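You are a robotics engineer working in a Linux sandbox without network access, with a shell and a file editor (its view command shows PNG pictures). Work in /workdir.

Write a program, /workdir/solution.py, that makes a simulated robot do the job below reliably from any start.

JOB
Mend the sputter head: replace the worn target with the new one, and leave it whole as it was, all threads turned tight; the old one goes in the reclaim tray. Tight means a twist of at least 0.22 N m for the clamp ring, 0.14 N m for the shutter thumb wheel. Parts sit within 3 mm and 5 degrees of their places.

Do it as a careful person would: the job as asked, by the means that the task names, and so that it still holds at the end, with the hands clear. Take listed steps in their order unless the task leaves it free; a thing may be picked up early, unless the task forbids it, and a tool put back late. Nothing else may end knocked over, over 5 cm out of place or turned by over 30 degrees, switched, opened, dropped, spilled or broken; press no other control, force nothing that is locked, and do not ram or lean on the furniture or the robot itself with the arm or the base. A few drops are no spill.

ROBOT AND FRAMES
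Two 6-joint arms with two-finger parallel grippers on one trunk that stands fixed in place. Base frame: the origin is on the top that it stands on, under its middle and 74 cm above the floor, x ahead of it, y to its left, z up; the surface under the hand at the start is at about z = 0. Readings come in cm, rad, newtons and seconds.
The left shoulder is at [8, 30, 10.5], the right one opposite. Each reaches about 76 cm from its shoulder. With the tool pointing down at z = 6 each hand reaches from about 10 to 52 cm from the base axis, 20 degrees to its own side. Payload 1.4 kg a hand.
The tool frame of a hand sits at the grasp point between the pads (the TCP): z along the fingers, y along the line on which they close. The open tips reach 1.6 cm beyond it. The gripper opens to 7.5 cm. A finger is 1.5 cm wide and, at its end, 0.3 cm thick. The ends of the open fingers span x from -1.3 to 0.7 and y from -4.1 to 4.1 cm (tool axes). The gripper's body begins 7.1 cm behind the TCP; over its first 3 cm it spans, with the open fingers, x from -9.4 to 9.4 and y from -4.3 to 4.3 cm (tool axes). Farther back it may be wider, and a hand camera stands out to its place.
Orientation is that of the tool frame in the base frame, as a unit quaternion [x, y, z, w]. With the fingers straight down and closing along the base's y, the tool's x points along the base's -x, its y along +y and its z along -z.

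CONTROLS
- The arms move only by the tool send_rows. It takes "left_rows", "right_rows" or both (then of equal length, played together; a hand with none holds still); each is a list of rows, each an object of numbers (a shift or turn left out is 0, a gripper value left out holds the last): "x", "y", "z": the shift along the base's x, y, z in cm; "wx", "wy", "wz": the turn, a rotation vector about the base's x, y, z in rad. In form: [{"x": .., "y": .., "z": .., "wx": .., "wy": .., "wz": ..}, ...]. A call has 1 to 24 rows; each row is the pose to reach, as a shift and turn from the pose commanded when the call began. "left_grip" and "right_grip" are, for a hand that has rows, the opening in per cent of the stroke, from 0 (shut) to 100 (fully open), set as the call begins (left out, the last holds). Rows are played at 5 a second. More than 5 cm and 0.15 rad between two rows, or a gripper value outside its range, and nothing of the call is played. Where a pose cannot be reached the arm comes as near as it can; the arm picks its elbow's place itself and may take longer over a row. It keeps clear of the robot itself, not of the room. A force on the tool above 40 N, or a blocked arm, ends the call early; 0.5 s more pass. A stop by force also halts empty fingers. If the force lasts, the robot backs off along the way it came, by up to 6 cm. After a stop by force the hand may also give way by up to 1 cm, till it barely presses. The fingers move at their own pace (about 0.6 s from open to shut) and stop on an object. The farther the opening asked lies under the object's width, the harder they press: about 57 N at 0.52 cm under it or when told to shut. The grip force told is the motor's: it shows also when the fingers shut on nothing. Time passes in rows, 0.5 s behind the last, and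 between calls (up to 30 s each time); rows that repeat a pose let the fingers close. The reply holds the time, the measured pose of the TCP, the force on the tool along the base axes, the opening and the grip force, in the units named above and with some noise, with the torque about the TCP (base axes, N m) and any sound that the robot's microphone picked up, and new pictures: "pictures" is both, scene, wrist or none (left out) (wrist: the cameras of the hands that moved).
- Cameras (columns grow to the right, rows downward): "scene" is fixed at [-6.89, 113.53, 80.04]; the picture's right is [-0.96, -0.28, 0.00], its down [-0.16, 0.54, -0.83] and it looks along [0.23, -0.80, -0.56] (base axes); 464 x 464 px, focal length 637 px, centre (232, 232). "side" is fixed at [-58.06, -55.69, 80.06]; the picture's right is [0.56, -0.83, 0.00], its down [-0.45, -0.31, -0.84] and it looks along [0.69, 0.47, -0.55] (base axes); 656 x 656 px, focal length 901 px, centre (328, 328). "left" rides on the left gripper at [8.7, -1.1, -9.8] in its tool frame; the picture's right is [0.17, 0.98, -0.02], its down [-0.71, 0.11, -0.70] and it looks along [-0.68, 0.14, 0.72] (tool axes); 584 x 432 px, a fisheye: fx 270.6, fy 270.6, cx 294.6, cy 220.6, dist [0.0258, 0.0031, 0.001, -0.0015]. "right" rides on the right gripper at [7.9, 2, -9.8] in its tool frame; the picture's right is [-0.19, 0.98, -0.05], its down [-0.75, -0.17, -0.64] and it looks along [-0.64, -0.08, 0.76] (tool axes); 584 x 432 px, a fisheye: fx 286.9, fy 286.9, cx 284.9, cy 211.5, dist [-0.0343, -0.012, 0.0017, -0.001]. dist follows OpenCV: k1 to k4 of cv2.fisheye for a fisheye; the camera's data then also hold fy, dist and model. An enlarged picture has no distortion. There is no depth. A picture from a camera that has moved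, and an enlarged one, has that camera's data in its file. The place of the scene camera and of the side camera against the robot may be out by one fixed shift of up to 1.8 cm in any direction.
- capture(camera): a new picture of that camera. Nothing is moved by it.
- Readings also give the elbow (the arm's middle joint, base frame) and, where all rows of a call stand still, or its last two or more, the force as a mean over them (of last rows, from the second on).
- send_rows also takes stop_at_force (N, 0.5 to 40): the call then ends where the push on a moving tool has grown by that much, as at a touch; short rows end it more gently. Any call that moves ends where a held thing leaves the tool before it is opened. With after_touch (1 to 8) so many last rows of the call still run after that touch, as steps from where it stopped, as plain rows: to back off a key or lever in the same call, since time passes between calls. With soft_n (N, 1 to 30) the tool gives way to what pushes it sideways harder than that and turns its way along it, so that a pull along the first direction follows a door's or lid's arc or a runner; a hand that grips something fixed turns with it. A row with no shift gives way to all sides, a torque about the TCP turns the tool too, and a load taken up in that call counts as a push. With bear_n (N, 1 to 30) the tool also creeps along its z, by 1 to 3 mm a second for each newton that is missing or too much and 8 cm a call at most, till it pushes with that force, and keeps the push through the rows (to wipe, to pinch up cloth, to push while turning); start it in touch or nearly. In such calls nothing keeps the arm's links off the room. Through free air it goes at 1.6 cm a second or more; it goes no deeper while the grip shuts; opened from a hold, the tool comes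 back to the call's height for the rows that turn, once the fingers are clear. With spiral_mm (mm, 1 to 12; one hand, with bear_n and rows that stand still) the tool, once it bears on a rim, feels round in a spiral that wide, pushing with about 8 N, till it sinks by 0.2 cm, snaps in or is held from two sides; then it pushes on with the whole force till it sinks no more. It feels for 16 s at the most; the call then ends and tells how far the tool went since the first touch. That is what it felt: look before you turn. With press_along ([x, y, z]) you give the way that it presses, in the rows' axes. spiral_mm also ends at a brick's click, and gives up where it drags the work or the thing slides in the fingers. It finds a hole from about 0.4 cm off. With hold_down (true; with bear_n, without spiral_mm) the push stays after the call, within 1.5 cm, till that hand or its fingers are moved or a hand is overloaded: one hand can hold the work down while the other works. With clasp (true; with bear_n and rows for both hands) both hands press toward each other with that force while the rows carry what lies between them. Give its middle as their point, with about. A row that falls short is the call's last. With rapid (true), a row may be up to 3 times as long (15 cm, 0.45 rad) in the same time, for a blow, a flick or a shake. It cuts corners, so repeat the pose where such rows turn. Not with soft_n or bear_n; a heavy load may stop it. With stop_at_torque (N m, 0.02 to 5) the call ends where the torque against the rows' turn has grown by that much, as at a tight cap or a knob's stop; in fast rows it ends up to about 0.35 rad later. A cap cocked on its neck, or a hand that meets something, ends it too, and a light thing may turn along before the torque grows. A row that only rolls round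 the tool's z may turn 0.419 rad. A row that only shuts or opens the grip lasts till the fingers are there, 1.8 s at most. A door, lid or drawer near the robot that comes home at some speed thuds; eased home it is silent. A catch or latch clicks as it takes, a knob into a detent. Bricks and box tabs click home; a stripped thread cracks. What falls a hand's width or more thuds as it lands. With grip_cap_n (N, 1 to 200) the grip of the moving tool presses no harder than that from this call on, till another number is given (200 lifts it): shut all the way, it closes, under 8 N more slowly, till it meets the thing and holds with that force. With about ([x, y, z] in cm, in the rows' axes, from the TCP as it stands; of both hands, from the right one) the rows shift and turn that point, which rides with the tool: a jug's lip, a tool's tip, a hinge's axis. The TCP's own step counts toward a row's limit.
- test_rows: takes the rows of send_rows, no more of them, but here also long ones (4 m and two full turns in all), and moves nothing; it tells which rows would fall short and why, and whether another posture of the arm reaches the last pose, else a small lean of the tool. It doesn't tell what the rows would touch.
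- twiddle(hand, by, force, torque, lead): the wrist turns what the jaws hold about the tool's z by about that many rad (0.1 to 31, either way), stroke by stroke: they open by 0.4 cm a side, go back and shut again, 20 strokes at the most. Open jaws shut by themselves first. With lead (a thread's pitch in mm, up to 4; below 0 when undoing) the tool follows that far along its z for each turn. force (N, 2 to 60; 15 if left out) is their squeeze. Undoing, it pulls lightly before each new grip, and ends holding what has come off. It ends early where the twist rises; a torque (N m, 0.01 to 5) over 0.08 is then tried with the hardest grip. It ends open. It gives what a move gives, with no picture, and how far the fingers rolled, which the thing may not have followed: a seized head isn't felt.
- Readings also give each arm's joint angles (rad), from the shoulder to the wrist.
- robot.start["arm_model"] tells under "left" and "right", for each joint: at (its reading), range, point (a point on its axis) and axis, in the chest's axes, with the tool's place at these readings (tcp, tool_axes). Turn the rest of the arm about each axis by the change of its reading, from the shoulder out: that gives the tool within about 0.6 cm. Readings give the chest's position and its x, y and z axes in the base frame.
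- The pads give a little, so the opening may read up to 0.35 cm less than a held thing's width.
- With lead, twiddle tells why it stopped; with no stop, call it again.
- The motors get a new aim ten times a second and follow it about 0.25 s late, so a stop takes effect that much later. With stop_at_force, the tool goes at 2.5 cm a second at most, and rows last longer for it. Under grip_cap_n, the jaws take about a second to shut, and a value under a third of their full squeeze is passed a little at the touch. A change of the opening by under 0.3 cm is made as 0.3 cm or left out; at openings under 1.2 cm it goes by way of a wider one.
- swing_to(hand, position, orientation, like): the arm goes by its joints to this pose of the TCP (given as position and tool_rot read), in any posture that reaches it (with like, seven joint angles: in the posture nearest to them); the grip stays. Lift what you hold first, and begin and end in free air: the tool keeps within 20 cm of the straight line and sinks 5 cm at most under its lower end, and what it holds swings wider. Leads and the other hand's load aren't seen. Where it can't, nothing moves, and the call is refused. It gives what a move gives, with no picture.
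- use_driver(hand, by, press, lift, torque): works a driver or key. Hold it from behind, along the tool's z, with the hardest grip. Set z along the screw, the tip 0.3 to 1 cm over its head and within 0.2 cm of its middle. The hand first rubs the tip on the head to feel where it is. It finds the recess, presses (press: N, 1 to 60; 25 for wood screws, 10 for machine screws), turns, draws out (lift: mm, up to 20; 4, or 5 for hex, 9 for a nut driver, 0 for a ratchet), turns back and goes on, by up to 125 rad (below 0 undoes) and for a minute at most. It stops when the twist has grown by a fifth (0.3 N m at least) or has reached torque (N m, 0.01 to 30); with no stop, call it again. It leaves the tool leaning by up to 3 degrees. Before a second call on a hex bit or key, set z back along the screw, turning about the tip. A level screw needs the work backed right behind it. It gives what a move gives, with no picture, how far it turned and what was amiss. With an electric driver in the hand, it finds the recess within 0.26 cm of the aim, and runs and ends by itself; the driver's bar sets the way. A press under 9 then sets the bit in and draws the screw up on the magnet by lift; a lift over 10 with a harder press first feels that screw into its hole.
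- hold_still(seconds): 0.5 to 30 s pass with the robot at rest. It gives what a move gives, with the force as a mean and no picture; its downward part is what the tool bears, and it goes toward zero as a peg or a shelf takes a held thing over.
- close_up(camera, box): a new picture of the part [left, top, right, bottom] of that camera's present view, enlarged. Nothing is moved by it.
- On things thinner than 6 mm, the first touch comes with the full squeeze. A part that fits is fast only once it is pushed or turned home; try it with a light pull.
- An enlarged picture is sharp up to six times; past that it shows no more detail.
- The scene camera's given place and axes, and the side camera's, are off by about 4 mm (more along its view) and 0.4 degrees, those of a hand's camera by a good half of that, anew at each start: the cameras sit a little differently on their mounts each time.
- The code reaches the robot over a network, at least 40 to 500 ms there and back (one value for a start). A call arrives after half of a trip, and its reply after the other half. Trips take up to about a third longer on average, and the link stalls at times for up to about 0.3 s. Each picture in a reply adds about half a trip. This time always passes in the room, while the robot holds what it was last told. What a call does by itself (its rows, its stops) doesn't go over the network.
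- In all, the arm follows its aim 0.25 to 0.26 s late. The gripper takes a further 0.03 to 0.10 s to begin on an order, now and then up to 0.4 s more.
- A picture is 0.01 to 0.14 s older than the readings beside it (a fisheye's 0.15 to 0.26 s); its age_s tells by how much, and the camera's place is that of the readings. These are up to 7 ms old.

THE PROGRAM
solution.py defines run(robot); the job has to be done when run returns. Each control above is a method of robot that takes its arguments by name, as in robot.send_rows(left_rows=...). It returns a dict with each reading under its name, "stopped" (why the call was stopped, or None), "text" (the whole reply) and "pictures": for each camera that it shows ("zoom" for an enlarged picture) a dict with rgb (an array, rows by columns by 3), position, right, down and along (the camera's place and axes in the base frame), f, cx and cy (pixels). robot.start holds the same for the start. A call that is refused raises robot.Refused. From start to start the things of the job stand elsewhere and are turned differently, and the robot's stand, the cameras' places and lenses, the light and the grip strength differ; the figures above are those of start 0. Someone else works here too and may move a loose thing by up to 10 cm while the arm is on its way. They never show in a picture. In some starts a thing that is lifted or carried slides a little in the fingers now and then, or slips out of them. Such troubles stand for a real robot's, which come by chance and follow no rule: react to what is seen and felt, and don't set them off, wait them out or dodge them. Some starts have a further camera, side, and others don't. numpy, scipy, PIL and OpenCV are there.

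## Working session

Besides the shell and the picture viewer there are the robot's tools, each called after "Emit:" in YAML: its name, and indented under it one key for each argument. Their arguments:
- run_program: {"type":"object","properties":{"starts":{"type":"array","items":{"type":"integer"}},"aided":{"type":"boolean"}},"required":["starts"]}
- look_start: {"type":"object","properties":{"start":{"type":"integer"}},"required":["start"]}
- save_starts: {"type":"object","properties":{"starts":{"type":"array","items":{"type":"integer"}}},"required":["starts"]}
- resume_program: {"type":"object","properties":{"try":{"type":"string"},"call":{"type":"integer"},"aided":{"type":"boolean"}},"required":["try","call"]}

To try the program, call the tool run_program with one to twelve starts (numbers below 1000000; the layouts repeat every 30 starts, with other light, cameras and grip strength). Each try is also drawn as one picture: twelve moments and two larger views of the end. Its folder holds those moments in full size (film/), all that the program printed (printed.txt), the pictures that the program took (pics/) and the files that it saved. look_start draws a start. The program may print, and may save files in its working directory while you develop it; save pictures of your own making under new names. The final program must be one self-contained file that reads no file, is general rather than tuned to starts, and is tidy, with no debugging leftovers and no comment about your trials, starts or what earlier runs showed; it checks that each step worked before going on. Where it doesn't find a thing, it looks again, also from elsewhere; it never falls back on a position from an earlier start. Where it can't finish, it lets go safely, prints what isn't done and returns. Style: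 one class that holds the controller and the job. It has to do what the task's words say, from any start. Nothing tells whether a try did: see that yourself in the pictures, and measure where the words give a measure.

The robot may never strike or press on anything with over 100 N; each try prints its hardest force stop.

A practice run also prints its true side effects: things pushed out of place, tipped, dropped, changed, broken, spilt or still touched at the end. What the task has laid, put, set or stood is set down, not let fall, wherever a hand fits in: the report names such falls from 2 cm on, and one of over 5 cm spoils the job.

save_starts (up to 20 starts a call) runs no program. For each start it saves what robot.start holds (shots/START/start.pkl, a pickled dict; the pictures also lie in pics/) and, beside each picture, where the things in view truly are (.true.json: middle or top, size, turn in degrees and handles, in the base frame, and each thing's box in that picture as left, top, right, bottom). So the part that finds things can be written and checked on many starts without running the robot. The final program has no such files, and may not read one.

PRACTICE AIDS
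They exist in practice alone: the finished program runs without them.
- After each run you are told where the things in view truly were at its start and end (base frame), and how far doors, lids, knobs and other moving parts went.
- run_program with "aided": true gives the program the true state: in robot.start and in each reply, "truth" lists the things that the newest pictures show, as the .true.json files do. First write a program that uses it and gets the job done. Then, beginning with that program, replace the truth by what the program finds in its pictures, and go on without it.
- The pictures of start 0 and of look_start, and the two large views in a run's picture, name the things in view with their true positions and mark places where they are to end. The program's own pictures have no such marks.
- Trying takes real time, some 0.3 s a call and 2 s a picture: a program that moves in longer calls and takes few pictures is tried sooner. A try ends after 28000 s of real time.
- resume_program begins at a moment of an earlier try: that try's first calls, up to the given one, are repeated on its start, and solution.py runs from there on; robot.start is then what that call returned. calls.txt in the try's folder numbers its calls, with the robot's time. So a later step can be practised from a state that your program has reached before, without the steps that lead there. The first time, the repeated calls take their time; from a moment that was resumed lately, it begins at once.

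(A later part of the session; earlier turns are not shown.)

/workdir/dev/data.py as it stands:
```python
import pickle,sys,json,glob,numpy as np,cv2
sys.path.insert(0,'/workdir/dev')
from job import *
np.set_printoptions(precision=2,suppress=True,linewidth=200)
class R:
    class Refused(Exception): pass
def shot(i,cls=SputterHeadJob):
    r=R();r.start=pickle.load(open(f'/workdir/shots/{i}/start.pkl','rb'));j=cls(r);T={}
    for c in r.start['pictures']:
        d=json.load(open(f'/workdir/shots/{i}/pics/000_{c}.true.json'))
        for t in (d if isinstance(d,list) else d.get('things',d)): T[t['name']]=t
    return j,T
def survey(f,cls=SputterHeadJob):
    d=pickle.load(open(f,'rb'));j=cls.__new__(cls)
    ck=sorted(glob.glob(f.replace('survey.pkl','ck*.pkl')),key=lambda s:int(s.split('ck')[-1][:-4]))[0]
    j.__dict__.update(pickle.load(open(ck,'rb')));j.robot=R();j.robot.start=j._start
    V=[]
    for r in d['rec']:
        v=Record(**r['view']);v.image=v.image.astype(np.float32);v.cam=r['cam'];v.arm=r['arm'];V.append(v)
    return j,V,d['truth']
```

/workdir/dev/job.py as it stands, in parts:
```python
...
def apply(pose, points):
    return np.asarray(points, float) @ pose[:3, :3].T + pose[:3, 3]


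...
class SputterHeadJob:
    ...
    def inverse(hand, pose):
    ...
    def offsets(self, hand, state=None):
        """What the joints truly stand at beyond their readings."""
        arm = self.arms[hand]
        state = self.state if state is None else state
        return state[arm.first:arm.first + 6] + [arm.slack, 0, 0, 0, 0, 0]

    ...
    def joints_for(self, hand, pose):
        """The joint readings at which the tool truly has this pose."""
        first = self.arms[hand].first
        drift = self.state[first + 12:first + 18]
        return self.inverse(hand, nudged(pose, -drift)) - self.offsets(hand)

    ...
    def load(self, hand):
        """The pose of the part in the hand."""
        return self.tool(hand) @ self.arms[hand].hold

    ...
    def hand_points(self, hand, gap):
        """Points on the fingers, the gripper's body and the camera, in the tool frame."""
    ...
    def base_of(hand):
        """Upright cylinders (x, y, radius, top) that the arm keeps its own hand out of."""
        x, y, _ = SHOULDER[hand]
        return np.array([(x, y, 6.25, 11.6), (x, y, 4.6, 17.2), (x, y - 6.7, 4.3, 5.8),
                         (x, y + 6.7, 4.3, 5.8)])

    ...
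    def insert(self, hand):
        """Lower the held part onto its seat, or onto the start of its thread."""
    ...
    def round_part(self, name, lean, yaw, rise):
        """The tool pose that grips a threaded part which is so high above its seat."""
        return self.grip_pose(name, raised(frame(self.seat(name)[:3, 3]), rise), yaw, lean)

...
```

Emit:
run_program:
  starts: [44,51,56,59,67,73,34,35,38,58]
  aided: true

```text
start 44: the program ran to its end; ended at 945 s after 551 calls; force stops 0; side effects: none; picture: runs/022_start44/film.png
truly, at the start (base frame, cm): head flange middle [36.6, -25.9, 5.2], turned -78.0 degrees; new target middle [12.9, -9.4, 0.5], turned 124.0 degrees; aperture ring middle [36.6, -25.9, 6.2], turned -78.0 degrees; shutter middle [37.1, -28.1, 8.1], turned -78.0 degrees; friction collar middle [37.8, -31.7, 9.4], turned -78.0 degrees; cathode shield middle [36.6, -25.9, 3.3], turned -78.0 degrees; shutter thumb wheel middle [37.8, -31.8, 10.6], turned -78.0 degrees; spu scrap top [58.9, -32.9, -0.5], turned -1.0 degrees; code reader book-in key middle [58.1, 31.0, 2.0], slid to -0.0 (shut 0.0, open 0.3); reclaim tray middle [58.9, -32.9, 0.3], turned -1.0 degrees; code reader book-out key middle [62.3, 37.7, 2.0], slid to -0.0 (shut 0.0, open 0.3); code reader cord middle [34.8, 58.0, 6.1]; leaflet middle [38.4, 1.1, 11.9], turned -26.0 degrees; jar lid middle [74.8, 17.0, 7.2], turned 88.0 degrees; sample jar middle [74.8, 17.0, 3.3], turned 88.0 degrees; spares board middle [11.5, -4.7, -0.5], turned -5.0 degrees
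truly, at the end (base frame, cm): head flange middle [36.6, -25.9, 5.2], turned -78.0 degrees; new target middle [36.6, -25.9, 4.4], turned 11.0 degrees; aperture ring middle [36.6, -25.9, 6.2], turned -75.0 degrees; shutter middle [37.1, -28.1, 8.1], turned -79.0 degrees; friction collar middle [37.8, -31.8, 9.4], turned -49.0 degrees; cathode shield middle [36.6, -25.9, 3.3], turned -74.0 degrees; shutter thumb wheel middle [37.8, -31.8, 10.6], turned -3.0 degrees; worn target middle [58.8, -32.8, 0.1], turned -90.0 degrees; spu scrap top [58.9, -32.9, -0.5], turned -1.0 degrees; code reader cord middle [34.8, 58.0, 6.1]; spares board middle [11.5, -4.7, -0.5], turned -5.0 degrees; code reader book-in key middle [58.1, 31.0, 2.0], slid to -0.0 (shut 0.0, open 0.3); reclaim tray middle [58.9, -32.9, 0.3], turned -1.0 degrees; leaflet middle [38.4, 1.1, 11.9], turned -26.0 degrees; code reader book-out key middle [62.3, 37.7, 2.0], slid to -0.0 (shut 0.0, open 0.3)
truly, parts that move: code reader book-in key slides from 0 (shut) to 3 (open) mm: -0 at the start, -0 to -0 on the way, -0 at the end; code reader book-out key slides from 0 (shut) to 3 (open) mm: -0 at the start, -0 to -0 on the way, -0 at the end
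Setback: the friction collar isn't where it was.
at 407
Setback: stopped in row 14 (right hand): the held thing left the tool; the commanded pose is now the measured one.
at 529
DONE 944.8

start 51: the program ran to its end; ended at 932 s after 539 calls; force stops 0; side effects: none; picture: runs/022_start51/film.png
truly, at the start (base frame, cm): head flange middle [22.9, 12.0, 6.2], turned -37.0 degrees; new target middle [11.4, 41.6, 0.7], turned -160.0 degrees; aperture ring middle [22.9, 12.0, 7.3], turned -37.0 degrees; shutter middle [24.9, 10.6, 9.4], turned -37.0 degrees; friction collar middle [28.1, 8.2, 10.8], turned -37.0 degrees; cathode shield middle [22.9, 12.0, 4.1], turned -37.0 degrees; shutter thumb wheel middle [28.1, 8.1, 12.0], turned -37.0 degrees; spu scrap top [31.4, -5.3, 0.0], turned -109.0 degrees; leaflet middle [43.5, 23.9, 12.4], turned -80.0 degrees; orange duster middle [49.7, -20.2, 1.7], its own corners [[48.2, -18.6, -0.3], [51.2, -29.1, -0.1], [43.0, -15.8, 0.8], [49.3, -9.7, -0.3]], 18% lying open; spares board middle [17.9, 43.7, 0.0], turned -94.0 degrees; reclaim tray middle [31.4, -5.3, 0.8], turned -109.0 degrees; jar lid middle [70.7, 12.1, 8.7], turned 1.0 degrees
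truly, at the end (base frame, cm): head flange middle [22.9, 12.1, 6.2], turned -37.0 degrees; new target middle [22.9, 12.1, 5.3], turned 48.0 degrees; aperture ring middle [22.9, 12.0, 7.3], turned -42.0 degrees; shutter middle [24.9, 10.6, 9.4], turned -38.0 degrees; friction collar middle [28.0, 8.1, 10.8], turned -42.0 degrees; cathode shield middle [22.9, 12.1, 4.1], turned -37.0 degrees; shutter thumb wheel middle [28.1, 8.1, 12.0], turned -85.0 degrees; worn target middle [31.4, -5.1, 0.7], turned -44.0 degrees; spu scrap top [31.4, -5.3, 0.0], turned -109.0 degrees; spares board middle [17.9, 43.7, 0.0], turned -94.0 degrees; leaflet middle [43.5, 23.9, 12.4], turned -80.0 degrees; orange duster middle [49.7, -20.2, 1.7], its own corners [[48.2, -18.6, -0.3], [51.2, -29.1, -0.1], [43.0, -15.8, 0.8], [49.3, -9.7, -0.3]], 18% lying open; reclaim tray middle [31.4, -5.3, 0.8], turned -109.0 degrees
DONE 932.0

start 56: the program ran to its end; ended at 828 s after 550 calls; force stops 0; side effects: none; picture: runs/022_start56/film.png
truly, at the start (base frame, cm): head flange middle [16.1, 2.2, 5.6], turned -85.0 degrees; new target middle [15.3, 29.0, 0.2], turned 10.0 degrees; aperture ring middle [16.1, 2.2, 6.5], turned -85.0 degrees; shutter middle [16.3, 0.0, 8.4], turned -85.0 degrees; friction collar middle [16.6, -3.6, 9.6], turned -85.0 degrees; cathode shield middle [16.1, 2.2, 3.7], turned -85.0 degrees; shutter thumb wheel middle [16.6, -3.6, 10.7], turned -85.0 degrees; spu scrap top [28.8, -12.0, 0.0], turned -59.0 degrees; orange duster middle [51.2, -25.8, 1.7], its own corners [[49.6, -24.2, -0.3], [53.0, -34.6, -0.1], [44.3, -21.6, 0.8], [50.3, -15.3, -0.3]], 18% lying open; leaflet middle [43.2, 19.7, 12.9], turned -78.0 degrees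; spares board middle [19.5, 40.3, 0.0], turned -77.0 degrees; reclaim tray middle [28.8, -12.0, 0.8], turned -59.0 degrees
truly, at the end (base frame, cm): head flange middle [15.8, 2.7, 5.6], turned -84.0 degrees; aperture ring middle [15.7, 2.7, 6.5], turned -103.0 degrees; shutter middle [16.0, 0.6, 8.4], turned -84.0 degrees; friction collar middle [16.4, -3.0, 9.6], turned -93.0 degrees; cathode shield middle [15.8, 2.7, 3.7], turned -103.0 degrees; shutter thumb wheel middle [16.4, -3.0, 10.7], turned -26.0 degrees; worn target middle [28.5, -11.1, 0.6], turned -69.0 degrees; spu scrap top [28.8, -12.0, 0.0], turned -59.0 degrees; spares board middle [19.5, 40.3, 0.0], turned -77.0 degrees; leaflet middle [43.2, 19.7, 12.9], turned -78.0 degrees; reclaim tray middle [28.8, -12.0, 0.8], turned -59.0 degrees; orange duster middle [51.2, -25.8, 1.7], its own corners [[49.6, -24.2, -0.3], [53.0, -34.6, -0.1], [44.3, -21.6, 0.8], [50.3, -15.3, -0.3]], 18% lying open
DONE 827.7

start 59: the program ran to its end; ended at 883 s after 508 calls; force stops 0; side effects: none; picture: runs/022_start59/film.png
truly, at the start (base frame, cm): head flange middle [23.9, 12.6, 5.9], turned -120.0 degrees; new target middle [36.8, 45.4, 0.4], turned 32.0 degrees; aperture ring middle [23.9, 12.6, 7.0], turned -120.0 degrees; shutter middle [22.7, 10.5, 9.0], turned -120.0 degrees; friction collar middle [20.7, 7.0, 10.5], turned -120.0 degrees; cathode shield middle [23.9, 12.6, 3.8], turned -120.0 degrees; shutter thumb wheel middle [20.7, 6.9, 11.7], turned -120.0 degrees; spu scrap top [16.4, -15.2, -0.4], turned -130.0 degrees; orange duster middle [39.2, -26.8, 1.3], its own corners [[38.3, -24.8, -0.7], [37.6, -35.7, -0.5], [34.4, -20.4, 0.4], [42.3, -16.7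, -0.7]], 18% lying open; spares board middle [29.4, 45.9, -0.4], turned 128.0 degrees; leaflet middle [47.8, 8.2, 11.5], turned -84.0 degrees; reclaim tray middle [16.4, -15.2, 0.4], turned -130.0 degrees; jar lid middle [71.0, -10.7, 7.6], turned -19.0 degrees; sample jar middle [71.0, -10.7, 3.6], turned -19.0 degrees
truly, at the end (base frame, cm): head flange middle [23.9, 12.6, 5.9], turned -120.0 degrees; new target middle [23.9, 12.6, 5.0], turned -58.0 degrees; aperture ring middle [23.9, 12.6, 7.0], turned -119.0 degrees; shutter middle [22.7, 10.4, 9.1], turned -121.0 degrees; friction collar middle [20.6, 7.0, 10.5], turned -121.0 degrees; cathode shield middle [23.9, 12.6, 3.8], turned -119.0 degrees; shutter thumb wheel middle [20.7, 6.9, 11.7], turned 30.0 degrees; worn target middle [16.5, -15.5, 0.3], turned -155.0 degrees; spu scrap top [16.4, -15.2, -0.4], turned -130.0 degrees; spares board middle [29.4, 45.9, -0.4], turned 128.0 degrees; orange duster middle [39.2, -26.8, 1.3], its own corners [[38.3, -24.8, -0.7], [37.6, -35.7, -0.5], [34.4, -20.4, 0.4], [42.3, -16.7, -0.7]], 18% lying open; reclaim tray middle [16.4, -15.2, 0.4], turned -130.0 degrees; leaflet middle [47.8, 8.2, 11.5], turned -84.0 degrees
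DONE 882.7

start 67: the program ran to its end; ended at 750 s after 433 calls; force stops 0; side effects: none; picture: runs/022_start67/film.png
truly, at the start (base frame, cm): head flange middle [15.1, -13.8, 5.5], turned -150.0 degrees; new target middle [19.1, 18.7, 0.7], turned 39.0 degrees; aperture ring middle [15.1, -13.8, 6.5], turned -150.0 degrees; shutter middle [13.2, -15.0, 8.4], turned -150.0 degrees; friction collar middle [10.0, -16.8, 9.7], turned -150.0 degrees; cathode shield middle [15.1, -13.8, 3.5], turned -150.0 degrees; shutter thumb wheel middle [9.9, -16.9, 10.8], turned -150.0 degrees; spu scrap top [23.7, -39.7, -0.3], turned -87.0 degrees; reclaim tray middle [23.7, -39.7, 0.5], turned -87.0 degrees; orange duster middle [43.0, -45.3, 1.4], its own corners [[41.8, -43.5, -0.6], [43.2, -54.4, -0.4], [37.1, -39.9, 0.5], [44.2, -34.9, -0.6]], 18% lying open; spares board middle [19.3, 20.0, -0.3], turned -72.0 degrees; leaflet middle [43.3, -6.0, 12.1], turned -78.0 degrees; jar lid middle [68.5, -25.9, 7.7], turned -20.0 degrees; sample jar middle [68.5, -25.9, 3.7], turned -20.0 degrees
truly, at the end (base frame, cm): head flange middle [15.1, -13.8, 5.5], turned -150.0 degrees; new target middle [15.1, -13.8, 4.6], turned -27.0 degrees; aperture ring middle [15.1, -13.8, 6.5], turned -150.0 degrees; shutter middle [13.2, -15.0, 8.3], turned -150.0 degrees; friction collar middle [9.9, -16.8, 9.7], turned -141.0 degrees; cathode shield middle [15.1, -13.8, 3.5], turned -150.0 degrees; shutter thumb wheel middle [9.9, -16.9, 11.1], turned -119.0 degrees; spu scrap top [23.7, -39.7, -0.3], turned -87.0 degrees; spares board middle [19.3, 20.0, -0.3], turned -72.0 degrees; reclaim tray middle [23.7, -39.7, 0.5], turned -87.0 degrees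; leaflet middle [43.3, -6.0, 12.1], turned -78.0 degrees
Setback: the right arm fell short.
at 418
Setback: the right arm fell short.
at 421
Setback: the right arm fell short.
at 424
Setback: the right arm fell short.
at 427
Setback: the right arm fell short.
at 430
Setback: the right arm fell short.
FAILED no luck with the thumb wheel 433

start 73: the program ran to its end; ended at 1095 s after 699 calls; force stops 0; side effects: none; picture: runs/022_start73/film.png
truly, at the start (base frame, cm): head flange middle [14.8, 0.5, 5.9], turned -166.0 degrees; new target middle [21.6, 32.5, 1.3], turned 92.0 degrees; aperture ring middle [14.8, 0.5, 6.9], turned -166.0 degrees; shutter middle [12.7, 0.0, 8.8], turned -166.0 degrees; friction collar middle [9.2, -0.9, 10.1], turned -166.0 degrees; cathode shield middle [14.8, 0.5, 4.0], turned -166.0 degrees; shutter thumb wheel middle [9.1, -0.9, 11.2], turned -166.0 degrees; spu scrap top [21.5, -18.2, 0.3], turned -94.0 degrees; orange duster middle [44.0, -29.2, 2.1], its own corners [[42.8, -27.3, 0.1], [43.7, -38.2, 0.2], [38.3, -23.5, 1.1], [45.6, -18.7, 0.0]], 18% lying open; spares board middle [24.6, 34.8, 0.3], turned -120.0 degrees; reclaim tray middle [21.5, -18.2, 1.1], turned -94.0 degrees; leaflet middle [46.6, 4.3, 12.8], turned -103.0 degrees; code reader book-in key middle [78.6, 16.5, 2.9], slid to -0.0 (shut 0.0, open 0.3); jar lid middle [72.6, -2.3, 8.3], turned -2.0 degrees; sample jar middle [72.6, -2.3, 4.3], turned -2.0 degrees
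truly, at the end (base frame, cm): head flange middle [14.7, 1.2, 5.9], turned -165.0 degrees; new target middle [14.7, 1.2, 5.1], turned -31.0 degrees; aperture ring middle [14.7, 1.2, 6.9], turned -36.0 degrees; shutter middle [12.5, 0.6, 8.8], turned -166.0 degrees; friction collar middle [9.0, -0.2, 10.0], turned -156.0 degrees; clamp ring middle [14.7, 1.2, 5.0], turned 119.0 degrees; cathode shield middle [14.7, 1.2, 4.0], turned -36.0 degrees; shutter thumb wheel middle [9.0, -0.3, 11.2], turned -177.0 degrees; worn target middle [21.3, -17.6, 0.9], turned -162.0 degrees; spu scrap top [21.5, -18.2, 0.3], turned -94.0 degrees; spares board middle [24.6, 34.8, 0.3], turned -120.0 degrees; reclaim tray middle [21.5, -18.2, 1.1], turned -94.0 degrees; orange duster middle [44.0, -29.2, 2.1], its own corners [[42.8, -27.3, 0.1], [43.7, -38.2, 0.2], [38.3, -23.5, 1.1], [45.6, -18.7, 0.0]], 18% lying open; leaflet middle [46.6, 4.3, 12.8], turned -103.0 degrees
truly, parts that move: code reader book-in key slides from 0 (shut) to 3 (open) mm: -0 at the start, -0 to -0 on the way, -0 at the end
Setback: the left arm fell short.
at 268
Setback: the left arm fell short.
at 277
Setback: the left arm fell short.
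at 286
DONE 1094.5

start 34: the program ran to its end; ended at 815 s after 533 calls; force stops 0; side effects: none; picture: runs/022_start34/film.png
truly, at the start (base frame, cm): head flange middle [26.8, 19.6, 5.0], turned -108.0 degrees; new target middle [16.5, 42.2, 0.4], turned -44.0 degrees; aperture ring middle [26.8, 19.6, 6.0], turned -108.0 degrees; shutter middle [26.1, 17.5, 7.8], turned -108.0 degrees; friction collar middle [25.0, 14.0, 9.1], turned -108.0 degrees; cathode shield middle [26.8, 19.6, 3.1], turned -108.0 degrees; shutter thumb wheel middle [25.0, 14.0, 10.2], turned -108.0 degrees; spu scrap top [25.9, -14.0, -0.6], turned -104.0 degrees; orange duster middle [43.1, -22.0, 1.1], its own corners [[41.9, -20.1, -0.9], [43.1, -31.0, -0.7], [37.2, -16.5, 0.2], [44.5, -11.5, -0.9]], 18% lying open; leaflet middle [49.9, 13.4, 11.4], turned -92.0 degrees; reclaim tray middle [25.9, -14.0, 0.2], turned -104.0 degrees; spares board middle [21.0, 41.0, -0.6], turned -94.0 degrees; code reader book-in key middle [76.3, 24.8, 1.9], slid to -0.0 (shut 0.0, open 0.3); jar lid middle [68.2, 3.2, 7.1], turned 25.0 degrees; sample jar middle [68.2, 3.2, 3.2], turned 25.0 degrees
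truly, at the end (base frame, cm): head flange middle [26.4, 19.8, 5.0], turned -107.0 degrees; new target middle [26.4, 19.7, 4.2], turned -152.0 degrees; aperture ring middle [26.4, 19.8, 6.0], turned 6.0 degrees; shutter middle [25.8, 17.6, 7.8], turned -108.0 degrees; friction collar middle [24.6, 14.2, 9.1], turned -114.0 degrees; cathode shield middle [26.4, 19.8, 3.1], turned 6.0 degrees; shutter thumb wheel middle [24.7, 14.2, 10.2], turned -122.0 degrees; worn target middle [25.6, -13.9, 0.0], turned -145.0 degrees; spu scrap top [25.9, -14.0, -0.6], turned -104.0 degrees; spares board middle [21.0, 41.0, -0.6], turned -94.0 degrees; reclaim tray middle [25.9, -14.0, 0.2], turned -104.0 degrees; orange duster middle [43.1, -22.0, 1.1], its own corners [[41.9, -20.1, -0.9], [43.1, -31.0, -0.7], [37.2, -16.5, 0.2], [44.5, -11.5, -0.9]], 18% lying open; leaflet middle [49.9, 13.4, 11.4], turned -92.0 degrees
truly, parts that move: code reader book-in key slides from 0 (shut) to 3 (open) mm: -0 at the start, -0 to -0 on the way, -0 at the end
DONE 814.7

start 35: the program ran to its end; ended at 881 s after 491 calls; force stops 0; side effects: none; picture: runs/022_start35/film.png
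truly, at the start (base frame, cm): head flange middle [28.8, 12.2, 5.8], turned -154.0 degrees; new target middle [35.9, 35.4, 1.1], turned -65.0 degrees; aperture ring middle [28.8, 12.2, 6.8], turned -154.0 degrees; shutter middle [26.7, 11.2, 8.7], turned -154.0 degrees; friction collar middle [23.4, 9.6, 10.0], turned -154.0 degrees; cathode shield middle [28.8, 12.2, 3.8], turned -154.0 degrees; shutter thumb wheel middle [23.4, 9.6, 11.1], turned -154.0 degrees; spu scrap top [17.5, -10.8, 0.0], turned -130.0 degrees; spares board middle [34.9, 39.0, 0.1], turned -125.0 degrees; orange duster middle [22.7, -27.4, 1.8], its own corners [[22.7, -25.1, -0.2], [17.7, -34.9, -0.1], [20.8, -19.5, 0.8], [29.6, -19.4, -0.3]], 18% lying open; jar lid middle [59.7, -16.0, 8.2], turned 9.0 degrees; leaflet middle [47.5, 5.6, 12.4], turned -122.0 degrees; sample jar middle [59.7, -16.0, 4.2], turned 9.0 degrees; reclaim tray middle [17.5, -10.8, 0.9], turned -130.0 degrees; sample pouch middle [71.1, -40.5, 0.6]; inbox tray middle [77.0, -44.3, 1.6], turned -33.0 degrees
truly, at the end (base frame, cm): head flange middle [28.7, 12.2, 5.8], turned -154.0 degrees; new target middle [28.8, 12.2, 4.9], turned -96.0 degrees; aperture ring middle [28.7, 12.2, 6.8], turned -149.0 degrees; shutter middle [26.7, 11.2, 8.7], turned -155.0 degrees; friction collar middle [23.4, 9.7, 10.0], turned -164.0 degrees; cathode shield middle [28.7, 12.2, 3.8], turned -149.0 degrees; shutter thumb wheel middle [23.4, 9.6, 11.1], turned -75.0 degrees; worn target middle [17.6, -11.1, 0.7], turned -174.0 degrees; spu scrap top [17.5, -10.8, 0.0], turned -130.0 degrees; orange duster middle [22.7, -27.4, 1.8], its own corners [[22.7, -25.1, -0.2], [17.7, -34.9, -0.1], [20.8, -19.5, 0.8], [29.6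, -19.4, -0.3]], 18% lying open; spares board middle [34.9, 39.0, 0.1], turned -125.0 degrees; reclaim tray middle [17.5, -10.8, 0.9], turned -130.0 degrees; leaflet middle [47.5, 5.6, 12.4], turned -122.0 degrees; jar lid middle [59.7, -16.0, 8.2], turned 9.0 degrees
DONE 881.1

start 38: the program ran to its end; ended at 904 s after 548 calls; force stops 0; side effects: none; picture: runs/022_start38/film.png
truly, at the start (base frame, cm): head flange middle [28.0, -1.7, 6.8], turned -47.0 degrees; new target middle [17.9, 31.3, 1.5], turned 81.0 degrees; aperture ring middle [28.0, -1.7, 7.9], turned -47.0 degrees; shutter middle [29.7, -3.5, 10.0], turned -47.0 degrees; friction collar middle [32.5, -6.5, 11.4], turned -47.0 degrees; cathode shield middle [28.0, -1.7, 4.6], turned -47.0 degrees; shutter thumb wheel middle [32.5, -6.6, 12.7], turned -47.0 degrees; spu scrap top [32.1, -25.1, 0.4], turned -65.0 degrees; orange duster middle [49.9, -29.5, 2.1], its own corners [[48.4, -27.8, 0.1], [51.1, -38.4, 0.3], [43.3, -24.9, 1.1], [49.7, -18.9, 0.1]], 18% lying open; reclaim tray middle [32.1, -25.1, 1.2], turned -65.0 degrees; spares board middle [20.5, 30.6, 0.4], turned -67.0 degrees; leaflet middle [47.8, 9.6, 12.6], turned -82.0 degrees; jar lid middle [76.2, -3.4, 8.2], turned 61.0 degrees
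truly, at the end (base frame, cm): head flange middle [28.0, -1.7, 6.8], turned -47.0 degrees; new target middle [28.0, -1.7, 5.8], turned -32.0 degrees; aperture ring middle [28.0, -1.7, 7.9], turned -49.0 degrees; shutter middle [29.7, -3.5, 10.0], turned -48.0 degrees; friction collar middle [32.4, -6.6, 11.4], turned -53.0 degrees; clamp ring middle [28.0, -1.7, 5.7], turned -56.0 degrees; cathode shield middle [28.0, -1.7, 4.6], turned -49.0 degrees; shutter thumb wheel middle [32.5, -6.6, 12.7], turned -30.0 degrees; worn target middle [31.9, -25.8, 1.1], turned -90.0 degrees; spu scrap top [32.1, -25.1, 0.4], turned -65.0 degrees; spares board middle [20.5, 30.6, 0.4], turned -67.0 degrees; reclaim tray middle [32.1, -25.1, 1.2], turned -65.0 degrees; orange duster middle [49.9, -29.5, 2.1], its own corners [[48.4, -27.8, 0.1], [51.1, -38.4, 0.3], [43.3, -24.9, 1.1], [49.7, -18.9, 0.1]], 18% lying open; leaflet middle [47.8, 9.6, 12.6], turned -82.0 degrees
Setback: the clamp ring isn't where it was.
at 258
DONE 903.3

start 58: the program ran to its end; ended at 750 s after 501 calls; force stops 0; side effects: none; picture: runs/022_start58/film.png
truly, at the start (base frame, cm): head flange middle [23.4, -8.2, 6.0], turned -31.0 degrees; new target middle [15.3, 17.1, 1.4], turned -12.0 degrees; aperture ring middle [23.4, -8.2, 7.0], turned -31.0 degrees; shutter middle [25.3, -9.4, 8.8], turned -31.0 degrees; friction collar middle [28.4, -11.2, 10.1], turned -31.0 degrees; cathode shield middle [23.4, -8.2, 4.1], turned -31.0 degrees; shutter thumb wheel middle [28.5, -11.3, 11.2], turned -31.0 degrees; spu scrap top [29.6, -45.7, 0.3], turned -70.0 degrees; reclaim tray middle [29.6, -45.7, 1.2], turned -70.0 degrees; leaflet middle [45.2, -9.9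, 13.1], turned -84.0 degrees; spares board middle [18.7, 13.5, 0.3], turned -106.0 degrees; orange duster middle [46.5, -52.4, 2.0], its own corners [[45.1, -50.7, 0.1], [47.2, -61.4, 0.2], [40.2, -47.4, 1.1], [47.0, -41.9, 0.0]], 18% lying open; jar lid middle [69.6, -23.7, 9.0], turned 21.0 degrees; sample jar middle [69.6, -23.7, 4.7], turned 21.0 degrees; code reader cord middle [83.2, 31.8, 6.9]
truly, at the end (base frame, cm): head flange middle [23.4, -8.2, 6.0], turned -32.0 degrees; new target middle [23.4, -8.2, 5.1], turned -32.0 degrees; aperture ring middle [23.4, -8.3, 7.0], turned -57.0 degrees; shutter middle [25.3, -9.4, 8.8], turned -32.0 degrees; friction collar middle [28.4, -11.4, 10.1], turned -39.0 degrees; cathode shield middle [23.4, -8.2, 4.1], turned -57.0 degrees; shutter thumb wheel middle [28.4, -11.4, 11.2], turned 137.0 degrees; worn target middle [29.3, -45.8, 1.0], turned 179.0 degrees; spu scrap top [29.6, -45.7, 0.3], turned -70.0 degrees; reclaim tray middle [29.6, -45.7, 1.2], turned -70.0 degrees; spares board middle [18.7, 13.5, 0.3], turned -106.0 degrees; orange duster middle [46.5, -52.4, 2.0], its own corners [[45.1, -50.7, 0.1], [47.2, -61.4, 0.2], [40.2, -47.4, 1.1], [47.0, -41.9, 0.0]], 18% lying open; leaflet middle [45.2, -9.9, 13.1], turned -84.0 degrees
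DONE 750.4
```

```bash
cd /workdir && for s in 56 73 34; do echo == $s; grep CHECKPOINT runs/022_start$s/log.txt | sed 's/CHECKPOINT//' | cut -c1-110; done; echo; grep -n "out of reach" runs/022_start67/calls.log | cut -c1-700 | head -3; grep -n "out of reach" runs/022_start73/calls.log | cut -c1-700
```

```text
== 56
#40 t=69.8  step 0 take_off thumb wheel flange ([16.1, 2.2, 5.6], -85.0, 0, [-0.4, 11.5])
#109 t=184.4  step 1 take_off friction collar flange ([16.1, 2.1, 5.6], -85.0, 0, [-0.4, 11.5])
#123 t=206.9  step 2 take_off shutter flange ([16.1, 2.1, 5.6], -85.0, 0, [-0.4, 11.5])
#137 t=230.8  step 3 take_off shield flange ([16.1, 2.1, 5.6], -85.0, 0, [-0.4, 11.5])
#159 t=263.1  step 4 take_off clamp ring flange ([16.1, 2.2, 5.6], -85.0, 0, [-0.4, 11.5])
#204 t=348.4  step 5 discard worn target flange ([15.8, 2.7, 5.6], -84.0, 0, [-0.4, 11.5])
#225 t=380.7  step 6 put_on new target flange ([15.8, 2.7, 5.6], -84.0, 0, [-0.4, 11.5])
#247 t=410.3  step 7 put_on clamp ring flange ([15.8, 2.7, 5.6], -84.0, 0, [-0.4, 11.5])
#337 t=536.0  step 8 put_on shield flange ([15.8, 2.7, 5.6], -84.0, 0, [-0.4, 11.5])
#385 t=598.4  step 9 put_on shutter flange ([15.8, 2.7, 5.6], -84.0, 0, [-0.4, 11.5])
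#412 t=632.1  step 10 put_on friction collar flange ([15.8, 2.7, 5.6], -84.0, 0, [-0.4, 11.5])
#438 t=664.4  step 11 put_on thumb wheel flange ([15.8, 2.7, 5.6], -84.0, 0, [-0.4, 11.5])
== 73
#48 t=90.1  step 0 take_off thumb wheel flange ([14.8, 0.5, 5.9], -166.0, 0, [0.0, 11.9])
#154 t=267.8  step 1 take_off friction collar flange ([14.8, 0.5, 5.9], -166.0, 0, [0.0, 11.9])
#168 t=292.0  step 2 take_off shutter flange ([14.8, 0.5, 5.9], -166.0, 0, [0.0, 11.9])
#182 t=317.6  step 3 take_off shield flange ([14.8, 0.5, 5.9], -166.0, 0, [0.0, 11.9])
#204 t=357.3  step 4 take_off clamp ring flange ([14.8, 0.5, 5.9], -166.0, 0, [0.0, 11.9])
#250 t=448.3  step 5 discard worn target flange ([14.6, 1.2, 5.9], -164.0, 0, [0.0, 11.9])
#267 t=473.7  step 6 put_on new target flange ([14.6, 1.2, 5.9], -164.0, 0, [0.0, 11.9])
#268 t=480.2  recover new target
#277 t=501.0  recover new target
#286 t=521.6  recover new target
#314 t=563.0  step 7 put_on clamp ring flange ([14.6, 1.2, 5.9], -164.0, 0, [0.0, 11.9])
#417 t=706.6  step 8 put_on shield flange ([14.6, 1.2, 5.9], -164.0, 0, [0.0, 11.9])
#450 t=750.3  step 9 put_on shutter flange ([14.6, 1.2, 5.9], -164.0, 0, [0.0, 11.9])
#478 t=788.6  step 10 put_on friction collar flange ([14.6, 1.2, 5.9], -164.0, 0, [0.0, 11.9])
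#502 t=823.3  step 11 put_on thumb wheel flange ([14.6, 1.2, 5.9], -164.0, 0, [0.0, 11.9])
== 34
#40 t=69.3  step 0 take_off thumb wheel flange ([26.8, 19.6, 5.0], -108.0, 0, [-1.0, 11.0])
#97 t=172.1  step 1 take_off friction collar flange ([26.8, 19.5, 5.0], -108.0, 0, [-1.0, 11.0])
#110 t=193.1  step 2 take_off shutter flange ([26.8, 19.5, 5.0], -108.0, 0, [-1.0, 11.0])
#124 t=217.5  step 3 take_off shield flange ([26.8, 19.5, 5.0], -108.0, 0, [-1.0, 11.0])
#144 t=247.4  step 4 take_off clamp ring flange ([26.8, 19.5, 5.0], -108.0, 0, [-1.0, 11.0])
#191 t=331.1  step 5 discard worn target flange ([26.4, 19.8, 5.0], -107.0, 0, [-1.0, 11.0])
#208 t=358.7  step 6 put_on new target flange ([26.4, 19.8, 5.0], -107.0, 0, [-1.0, 11.0])
#232 t=393.7  step 7 put_on clamp ring flange ([26.4, 19.8, 5.0], -107.0, 0, [-1.0, 11.0])
#343 t=549.4  step 8 put_on shield flange ([26.4, 19.8, 5.0], -107.0, 0, [-1.0, 11.0])
#378 t=599.7  step 9 put_on shutter flange ([26.4, 19.8, 5.0], -107.0, 0, [-1.0, 11.0])
#401 t=631.9  step 10 put_on friction collar flange ([26.4, 19.8, 5.0], -107.0, 0, [-1.0, 11.0])
#427 t=662.8  step 11 put_on thumb wheel flange ([26.4, 19.8, 5.0], -107.0, 0, [-1.0, 11.0])

418:#418 t=725.5 send_rows {'right_rows': 1} p=[8.71, -14.56, 14.66] F=[0.9, 1.2, -0.2] T=[0.18, 0.0, 0.0] gap=3.71/0.2 q6=-1.742 ['right hand out of reach, approached as far as the arm can: row 1 (row 1: joint 4 at its end (1 is at the shoulder); short by 0.5 cm and 0.017 rad)']
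421:#421 t=730.3 send_rows {'right_rows': 4} p=[8.66, -14.62, 14.91] F=[-0.4, -0.1, -1.6] T=[0.22, 0.03, 0.01] gap=3.71/0.1 q6=-1.733 ['right hand out of reach, approached as far as the arm can: row 2 (row 2: joint 4 at its end (1 is at the shoulder); short by 0.8 cm and 0.017 rad)']
424:#424 t=735.2 send_rows {'right_rows': 4} p=[8.62, -14.49, 15.56] F=[0.5, 1.5, 1.0] T=[0.25, -0.01, -0.03] gap=3.71/0.0 q6=-1.724 ['right hand out of reach, approached as far as the arm can: row 2 (row 2: joint 4 at its end (1 is at the shoulder); short by 0.8 cm and 0.017 rad)']
268:#268 t=480.2 send_rows {'left_grip': 56.01, 'left_rows': 23} p=[20.67, 32.85, 8.83] F=[1.0, 1.4, 3.9] T=[-0.02, 0.13, -0.05] gap=4.2/0.1 q6=-1.117 ["left hand out of reach, approached as far as the arm can: row 21 (row 21: the arm would meet the robot's body; short by 0.5 cm and 0.0 rad)"]
277:#277 t=501.0 send_rows {'left_grip': 55.97, 'left_rows': 18} p=[20.42, 33.31, 8.02] F=[0.0, 0.5, 1.1] T=[-0.01, 0.06, -0.02] gap=4.2/0.1 q6=-1.368 ["left hand out of reach, approached as far as the arm can: row 16 (row 16: the arm would meet the robot's body; short by 0.3 cm and 0.0 rad)"]
286:#286 t=521.6 send_rows {'left_grip': 55.95, 'left_rows': 17} p=[20.37, 33.17, 8.32] F=[0.3, -1.9, 1.9] T=[-0.04, 0.07, 0.04] gap=4.14/0.0 q6=-1.367 ["left hand out of reach, approached as far as the arm can: row 15 (row 15: the arm would meet the robot's body; short by 0.3 cm and 0.0 rad)"]
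```

```bash
cd /workdir && tail -32 runs/022_start67/log.txt | head -22 | cut -c1-230; sed -n 412,421p runs/022_start67/calls.log | cut -c1-260
```

```text
#396 t=690.4   fit wheel 0.595 d [ 0.2  -0.01  0.24] [-0.6  0.6 -0. ]
#397 t=692.2   settle 1 [-0.01 -0.05 -0.04] [ 0.   0.1 -0.2]
#398 t=693.8   settle 1 [ 0.03 -0.01  0.07] [ 0.1 -0.1  0.2]
#401 t=698.0   fit wheel 0.635 d [-0.03  0.02 -0.03] [ 0.2  0.4 -0.3]
#401 t=698.0 pick thumb wheel -> right ([28.0, -23.3, 1.4], -157.0, 0, [0.7, 2.1])
#403 t=703.2   fit wheel 0.639 d [-0.02  0.03 -0.  ] [-0.1 -0.3  0.3]
#405 t=706.0   settle 2 [ 0.02 -0.06 -0.04] [-0.2 -0.   0.1] load-seat [ 0.02 -0.06  2.12] ([9.8, -16.9, 12.9], -118.0, 0, [12.2, 13.6])
#406 t=706.0   fit head 0.54 d [0.1  0.04 0.1 ] [ 0.2 -0.1 -0.3]
#407 t=707.9   settle 1 [0.06 0.14 0.08] [-0.1 -0.3  0.3] load-seat [0.06 0.13 1.94] ([9.9, -16.7, 12.8], -118.0, 0, [12.1, 13.4])
#408 t=708.9   settle 1 [ 0.01 -0.01 -0.04] [ 0.2  0.1 -0.2] load-seat [0.01 0.   1.63] ([9.9, -16.8, 12.4], -119.0, 0, [11.8, 13.1])
#410 t=711.9   settle 1 [ 0.02 -0.05  0.54] [ 0.6  0.1 -0.1] load-seat [ 0.02 -0.03  0.24] ([9.9, -16.9, 11.1], -118.0, 0, [10.4, 11.7])
#410 t=711.9 insert right -> 
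#413 t=714.9   fit head 0.549 d [0.07 0.01 0.05] [ 0.2 -0.  -0.1]
#414 t=714.9   fit wheel 0.724 d [ 0.   -0.    0.24] [-0.  0.  0.]
#414 t=714.9 check_seat thumb wheel 0.244 ([9.9, -16.9, 11.1], -119.0, 0, [10.4, 11.7]) ([15.1, -13.8, 5.5], -150.0, 0, [-0.7, 11.6])
#414 t=714.9 plan_strokes left thumb wheel -> namespace(lean=0.45, low=np.float64(0.727322446547644), high=np.float64(1.747322446547645)) ([9.9, -16.9, 11.1], -119.0, 0, [10.4, 11.7])
#414 t=714.9 plan_strokes right thumb wheel -> namespace(lean=0.2, low=np.float64(-3.5668193990718886), high=np.float64(0.03318060092811459)) ([9.9, -16.9, 11.1], -119.0, 0, [10.4, 11.7])
#414 t=714.9 use right -> right
#414 t=714.9 plan_strokes right thumb wheel -> namespace(lean=0.2, low=np.float64(-3.5668193990718886), high=np.float64(0.03318060092811459)) ([9.9, -16.9, 11.1], -119.0, 0, [10.4, 11.7])
#414 t=714.9 plan_strokes right thumb wheel -> namespace(lean=0.2, low=np.float64(-3.5668193990718886), high=np.float64(0.03318060092811459)) ([9.9, -16.9, 11.1], -119.0, 0, [10.4, 11.7])
#416 t=722.1   fit head 0.519 d [ 0.03 -0.07  0.04] [ 0.3  0.2 -0.1]
#418 t=725.5 RECOVER thumb wheel the right arm fell short
#412 t=714.9 send_rows {'right_rows': 4} p=[8.43, -14.99, 15.39] F=[-1.0, -1.0, -2.2] T=[0.02, -0.03, 0.0] gap=3.71/0.0 q6=0.428 
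#413 t=714.9 close_up {'camera': 'right', 'box': [212, 64, 360, 186]}
#414 t=714.9 close_up {'camera': 'right', 'box': [265, 129, 344, 194]}
#415 t=722.1 send_rows {'right_grip': 49.82, 'right_rows': 21} p=[8.85, -14.16, 15.99] F=[-0.7, 0.4, 0.5] T=[0.15, -0.06, -0.02] gap=3.71/0.1 q6=-1.716 
#416 t=722.1 close_up {'camera': 'right', 'box': [194, 5, 367, 173]}
#417 t=724.5 send_rows {'right_rows': 3} p=[8.71, -14.56, 14.66] F=[0.1, 0.5, 0.9] T=[0.17, -0.02, 0.02] gap=3.71/0.1 q6=-1.742 
#418 t=725.5 send_rows {'right_rows': 1} p=[8.71, -14.56, 14.66] F=[0.9, 1.2, -0.2] T=[0.18, 0.0, 0.0] gap=3.71/0.2 q6=-1.742 ['right hand out of reach, approached as far as the arm can: row 1 (row 1: joint 4 at its end (1 is at the shoulder); short by 0.5 cm 
#419 t=727.8 hold_still {'seconds': 1.5}
#420 t=729.1 send_rows {'right_grip': 49.83, 'right_rows': 3} p=[8.71, -14.56, 14.66] F=[-0.1, 0.7, 0.3] T=[0.23, -0.01, 0.02] gap=3.71/0.0 q6=-1.742 
#421 t=730.3 send_rows {'right_rows': 4} p=[8.66, -14.62, 14.91] F=[-0.4, -0.1, -1.6] T=[0.22, 0.03, 0.01] gap=3.71/0.1 q6=-1.733 ['right hand out of reach, approached as far as the arm can: row 2 (row 2: joint 4 at its end (1 is at the shoulder); short by 0.8
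```

```bash
cd /workdir && cat > dev/ck.py <<'EOF'
import sys; sys.path.insert(0,'/workdir/dev')
from data import *
def ck(path,cls=SputterHeadJob):
    j=cls.__new__(cls);j.__dict__.update(pickle.load(open('/workdir/runs/'+path,'rb')));j.robot=R();j.robot.start=j._start;return j
EOF
python3 - <<'EOF'
import sys; sys.path.insert(0,'/workdir/dev')
from ck import *
np.set_printoptions(precision=3)
for n in (418,421,424,427,430):
    j=ck(f'022_start67/ck{n}.pkl');a=j.arms['right'];print(j.inverse('right',a.read),j.reply['right_joint angles'],j.reply['right_position'])
print(j.offsets('right'));print([ (x['range']) for x in j._start['arm_model']['right']['joints']] if 'joints' in j._start['arm_model']['right'] else j._start['arm_model']['right'])
for yaw in np.arange(-3.6,0.1,0.3): print(round(yaw,2),[j.joints_for('right',j.round_part('thumb wheel',0.2,yaw,r)) for r in (0,2.8)])
for n in (268,277,286):
    j=ck(f'022_start73/ck{n}.pkl');a=j.arms['left'];P=j.hand_points('left',a.gap);W=apply(a.read,P)
    B=j.base_of('left');d=np.maximum(np.hypot(W[:,:1]-B[:,0],W[:,1:2]-B[:,1])-B[:,2],W[:,2:]-B[:,3]);i=np.unravel_index(d.argmin(),d.shape)
    print(j.inverse('left',a.read),d.min(),P[i[0]],W[i[0]],i[1],a.mount[:3,3])
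EOF
grep -n "plan_grip" runs/022_start73/log.txt | grep "new target" | cut -c1-100; sed -n '/step 4/,/step 5/p' runs/022_start73/log.txt | grep -v "fit head" | cut -c1-220
```

```text
[ 1.44  -0.533  0.538 -0.078  0.216  1.742] [1.442, -0.532, 0.0, 2.108, 1.492, 1.356, -1.742] [8.71, -14.56, 14.66]
[ 1.45  -0.55   0.538 -0.079  0.21   1.734] [1.452, -0.55, 0.0, 2.108, 1.492, 1.363, -1.733] [8.66, -14.62, 14.91]
[ 1.456 -0.57   0.524 -0.08   0.208  1.725] [1.457, -0.571, 0.0, 2.094, 1.491, 1.365, -1.724] [8.62, -14.49, 15.56]
[ 1.467 -0.587  0.517 -0.081  0.201  1.712] [1.464, -0.588, 0.0, 2.089, 1.489, 1.368, -1.714] [8.58, -14.48, 16.0]
[ 1.474 -0.599  0.505 -0.084  0.197  1.706] [1.475, -0.597, 0.0, 2.075, 1.489, 1.374, -1.705] [8.55, -14.3, 16.51]
[-0.03   0.015  0.003  0.077 -0.009  0.029]
{'at': [0.00873, 0.08447, 0.0, 1.75022, 1.32593, 1.56696, 0.00977], 'range': [[-2.58309, 3.01942], [-1.53589, 2.05949], [0.0, 0.0], [0.03491, 3.05433], [-1.53589, 1.53589], [0.03491, 3.10669], [-2.05949, 2.05949]], 'point': [[6.0, -30.0, -4.09], [8.0, -29.98, 0.0], [8.0, -29.98, 0.0], [10.23, -29.96, 26.31], [35.44, -29.74, 25.71], [39.25, -29.71, 18.24], [35.24, -29.73, 14.79]], 'axis': [[0.0, 0.0, 1.0], [-0.0087, 1.0, 0.0], [0.0, 0.0, 0.0], [-0.0087, 1.0, 0.0], [-0.0087, 1.0, 0.0], [-0.9998, -0.0087, 0.0189], [-0.019, 0.0037, -0.9998]], 'slides': [False, False, False, False, False, False, False], 'tcp': [30.59, -29.68, 1.77], 'tool_axes': [[-0.9998, 0.0012, 0.019], [0.0012, 1.0, 0.0037], [-0.019, 0.0037, -0.9998]]}
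-3.6 [array([ 1.349, -0.543,  0.616, -0.128, -0.186, -1.811]), array([ 1.349, -0.521,  0.493, -0.027, -0.186, -1.811])]
-3.3 [array([ 1.348, -0.553,  0.621, -0.183, -0.189, -1.504]), array([ 1.348, -0.53 ,  0.497, -0.082, -0.189, -1.504])]
-3.0 [array([ 1.352, -0.562,  0.626, -0.237, -0.175, -1.203]), array([ 1.352, -0.539,  0.502, -0.136, -0.175, -1.203])]
-2.7 [array([ 1.359, -0.57 ,  0.631, -0.284, -0.145, -0.908]), array([ 1.359, -0.547,  0.507, -0.184, -0.145, -0.908])]
-2.4 [array([ 1.37 , -0.576,  0.635, -0.321, -0.103, -0.619]), array([ 1.37 , -0.552,  0.511, -0.221, -0.103, -0.619])]
-2.1 [array([ 1.383, -0.58 ,  0.638, -0.345, -0.051, -0.336]), array([ 1.383, -0.556,  0.514, -0.245, -0.051, -0.336])]
-1.8 [array([ 1.398, -0.581,  0.639, -0.354,  0.004, -0.055]), array([ 1.398, -0.558,  0.515, -0.254,  0.004, -0.055])]
-1.5 [array([ 1.412, -0.58 ,  0.639, -0.348,  0.061,  0.225]), array([ 1.412, -0.557,  0.514, -0.248,  0.061,  0.225])]
-1.2 [array([ 1.425, -0.577,  0.636, -0.327,  0.113,  0.507]), array([ 1.425, -0.553,  0.512, -0.227,  0.113,  0.507])]
-0.9 [array([ 1.437, -0.571,  0.632, -0.292,  0.157,  0.795]), array([ 1.437, -0.548,  0.508, -0.192,  0.157,  0.795])]
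-0.6 [array([ 1.445, -0.564,  0.627, -0.247,  0.19 ,  1.089]), array([ 1.445, -0.54 ,  0.503, -0.146,  0.19 ,  1.089])]
-0.3 [array([ 1.45 , -0.555,  0.622, -0.194,  0.207,  1.389]), array([ 1.45 , -0.532,  0.498, -0.093,  0.207,  1.389])]
-0.0 [array([ 1.45 , -0.545,  0.617, -0.139,  0.207,  1.695]), array([ 1.45 , -0.523,  0.493, -0.037,  0.207,  1.695])]
[ 0.019 -0.902  0.953 -0.494 -0.082 -1.114] 1.6626335300115072 [ 1.8 -4.4 -7.1] [13.335 32.967 13.212] 0 [ 8.255 -1.575 -9.726]
[ 0.134 -0.866  0.961 -0.458 -0.175 -1.368] 2.071094034265535 [-0.643 -4.4   -7.1  ] [14.028 32.189 13.318] 0 [ 8.255 -1.575 -9.726]
[ 0.119 -0.888  0.958 -0.451 -0.17  -1.366] 1.9307134292251966 [-0.643 -4.37  -7.1  ] [13.908 32.095 13.517] 0 [ 8.255 -1.575 -9.726]
199:#267 t=473.7 plan_grip left new target -> 1.0 ([21.6, 32.5, 1.3], 92.0, 0, [0.7, 1.9])
200:#267 t=473.7 plan_grip right new target -> -0.17 ([21.6, 32.5, 1.3], 92.0, 0, [0.7, 1.9])
202:#267 t=473.7 plan_grip left new target -> 1.0 ([21.6, 32.5, 1.3], 92.0, 0, [0.7, 1.9])
212:#276 t=494.4 plan_grip left new target -> 1.0 ([21.6, 32.5, 1.3], 92.0, 0, [0.7, 1.9])
213:#276 t=494.4 plan_grip right new target -> -0.17 ([21.6, 32.5, 1.3], 92.0, 0, [0.7, 1.9])
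215:#276 t=494.4 plan_grip left new target -> 1.0 ([21.6, 32.5, 1.3], 92.0, 0, [0.7, 1.9])
225:#285 t=515.2 plan_grip left new target -> 1.0 ([21.6, 32.5, 1.3], 92.0, 0, [0.7, 1.9])
226:#285 t=515.2 plan_grip right new target -> -0.17 ([21.6, 32.5, 1.3], 92.0, 0, [0.7, 1.9])
228:#285 t=515.2 plan_grip left new target -> 1.0 ([21.6, 32.5, 1.3], 92.0, 0, [0.7, 1.9])
238:#294 t=535.9 plan_grip left new target -> 1.0 ([21.6, 32.5, 1.3], 92.0, 0, [0.7, 1.9])
239:#294 t=535.9 plan_grip right new target -> -0.16 ([21.6, 32.5, 1.3], 92.0, 0, [0.7, 1.9])
241:#294 t=535.9 plan_grip left new target -> 1.0 ([21.6, 32.5, 1.3], 92.0, 0, [0.7, 1.9])
#204 t=357.3 CHECKPOINT step 4 take_off clamp ring flange ([14.8, 0.5, 5.9], -166.0, 0, [0.0, 11.9])
#204 t=357.3 plan_strokes left clamp ring -> namespace(lean=0.45, low=np.float64(0.05743036585177208), high=np.float64(2.157430365851774)) None
#204 t=357.3 plan_strokes right clamp ring -> namespace(lean=0.1, low=np.float64(-2.681219384190989), high=np.float64(-0.9412193841909875)) None
#204 t=357.3 use left -> left
#204 t=357.3 plan_strokes left clamp ring -> namespace(lean=0.45, low=np.float64(0.05743036585177208), high=np.float64(2.157430365851774)) None
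#204 t=357.3 plan_strokes left clamp ring -> namespace(lean=0.45, low=np.float64(0.05743036585177208), high=np.float64(2.157430365851774)) None
#209 t=374.3   settle 1 [0.07 0.05 0.02] [-0.1  0.2 -0. ]
#210 t=375.9   settle 1 [-0.02  0.02 -0.12] [0.4 0.2 0. ]
#210 t=375.9   settle 0 [-0.02  0.01 -0.12] [ 0.4  0.2 -0.4]
#214 t=382.5   stroke clamp ring None [0.15, -0.17, -0.13] ([14.8, 0.5, 5.1], -47.0, 0, [4.1, 6.1]) ([14.8, 0.5, 5.9], -166.0, 0, [0.0, 11.9])
#216 t=385.4   settle 0 [-0.02  0.07  0.04] [-0.5  0.4  0.3]
#218 t=390.6   stroke clamp ring None [0.05, -0.2, -0.08] ([14.8, 0.5, 5.1], 72.0, 0, [4.1, 6.1]) ([14.8, 0.5, 5.9], -166.0, 0, [0.0, 11.9])
#220 t=393.6   settle 0 [-0.07  0.06 -0.03] [-0.6  0.3  0.2]
#222 t=398.8   stroke clamp ring None [0.19, -0.1, -0.13] ([14.8, 0.5, 5.2], -169.0, 0, [4.2, 6.2]) ([14.8, 0.5, 5.9], -166.0, 0, [0.0, 11.9])
#224 t=401.7   settle 0 [-0.1   0.1  -0.08] [-0.5  0.2 -0. ]
#226 t=407.3   stroke clamp ring None [0.35, -0.23, -0.11] ([14.8, 0.5, 5.2], -50.0, 0, [4.2, 6.2]) ([14.8, 0.5, 5.9], -166.0, 0, [0.0, 11.9])
#229 t=412.1   settle 1 [ 0.11  0.09 -0.04] [ 0.1 -0.3 -0.1]
#231 t=416.9   stroke clamp ring None [-0.02, -0.04, -0.13] ([14.8, 0.5, 5.3], 70.0, 0, [4.3, 6.2]) ([14.8, 0.5, 5.9], -166.0, 0, [0.0, 11.9])
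#234 t=421.7   settle 1 [-0.02 -0.03 -0.03] [-0.2 -0.1 -0.1]
#237 t=427.6   stroke clamp ring None [-0.12, 0.09, -0.13] ([14.6, 1.2, 5.3], -171.0, 0, [4.3, 6.3]) ([14.6, 1.2, 5.9], -164.0, 0, [0.0, 11.9])
#240 t=432.7   settle 1 [-0.01 -0.16 -0.14] [ 0.3  0.1 -0. ]
#245 t=440.0   fit ring 0.668 d [ 0.04  0.27 -0.02] [-0.1 -0.3 -0.3]
#245 t=440.0 unscrew clamp ring -> left ([14.3, 2.0, 7.8], -49.0, 1, [6.7, 8.8])
#247 t=443.6   fit ring 0.605 d [ 0.02 -0.02 -0.03] [-0.  0.  0.]
#248 t=445.6   settle 1 [ 0.02 -0.01  0.15] [-0.1 -0.2 -0.2] load-seat [13.71  2.23 -4.27] ([28.5, 2.6, 1.0], -43.0, 0, [-0.1, 2.0])
#250 t=448.3 set_down left -> 
#250 t=448.3 CHECKPOINT step 5 discard worn target flange ([14.6, 1.2, 5.9], -164.0, 0, [0.0, 11.9])
```

```bash
cd /workdir && grep -l test_rows dev/*.py /tmp/*.py 2>/dev/null; grep -l test_rows runs/*/calls.txt; ls dev
```

```text
runs/018_start0/calls.txt
runs/020_start0/calls.txt
runs/020_start2/calls.txt
runs/020_start3/calls.txt
__pycache__
a1.py
ba.py
ba2.py
build.sh
ck.py
ctl.py
data.py
dry.sh
ed.py
fake.py
job.py
kin.py
mont.py
sol_dev.py
t1.py
t2.py
t3.py
t4.py
t5.py
t6.py
t7.py
t8.py
t9.py
t_scan.py
vis.py
wrap.py
```

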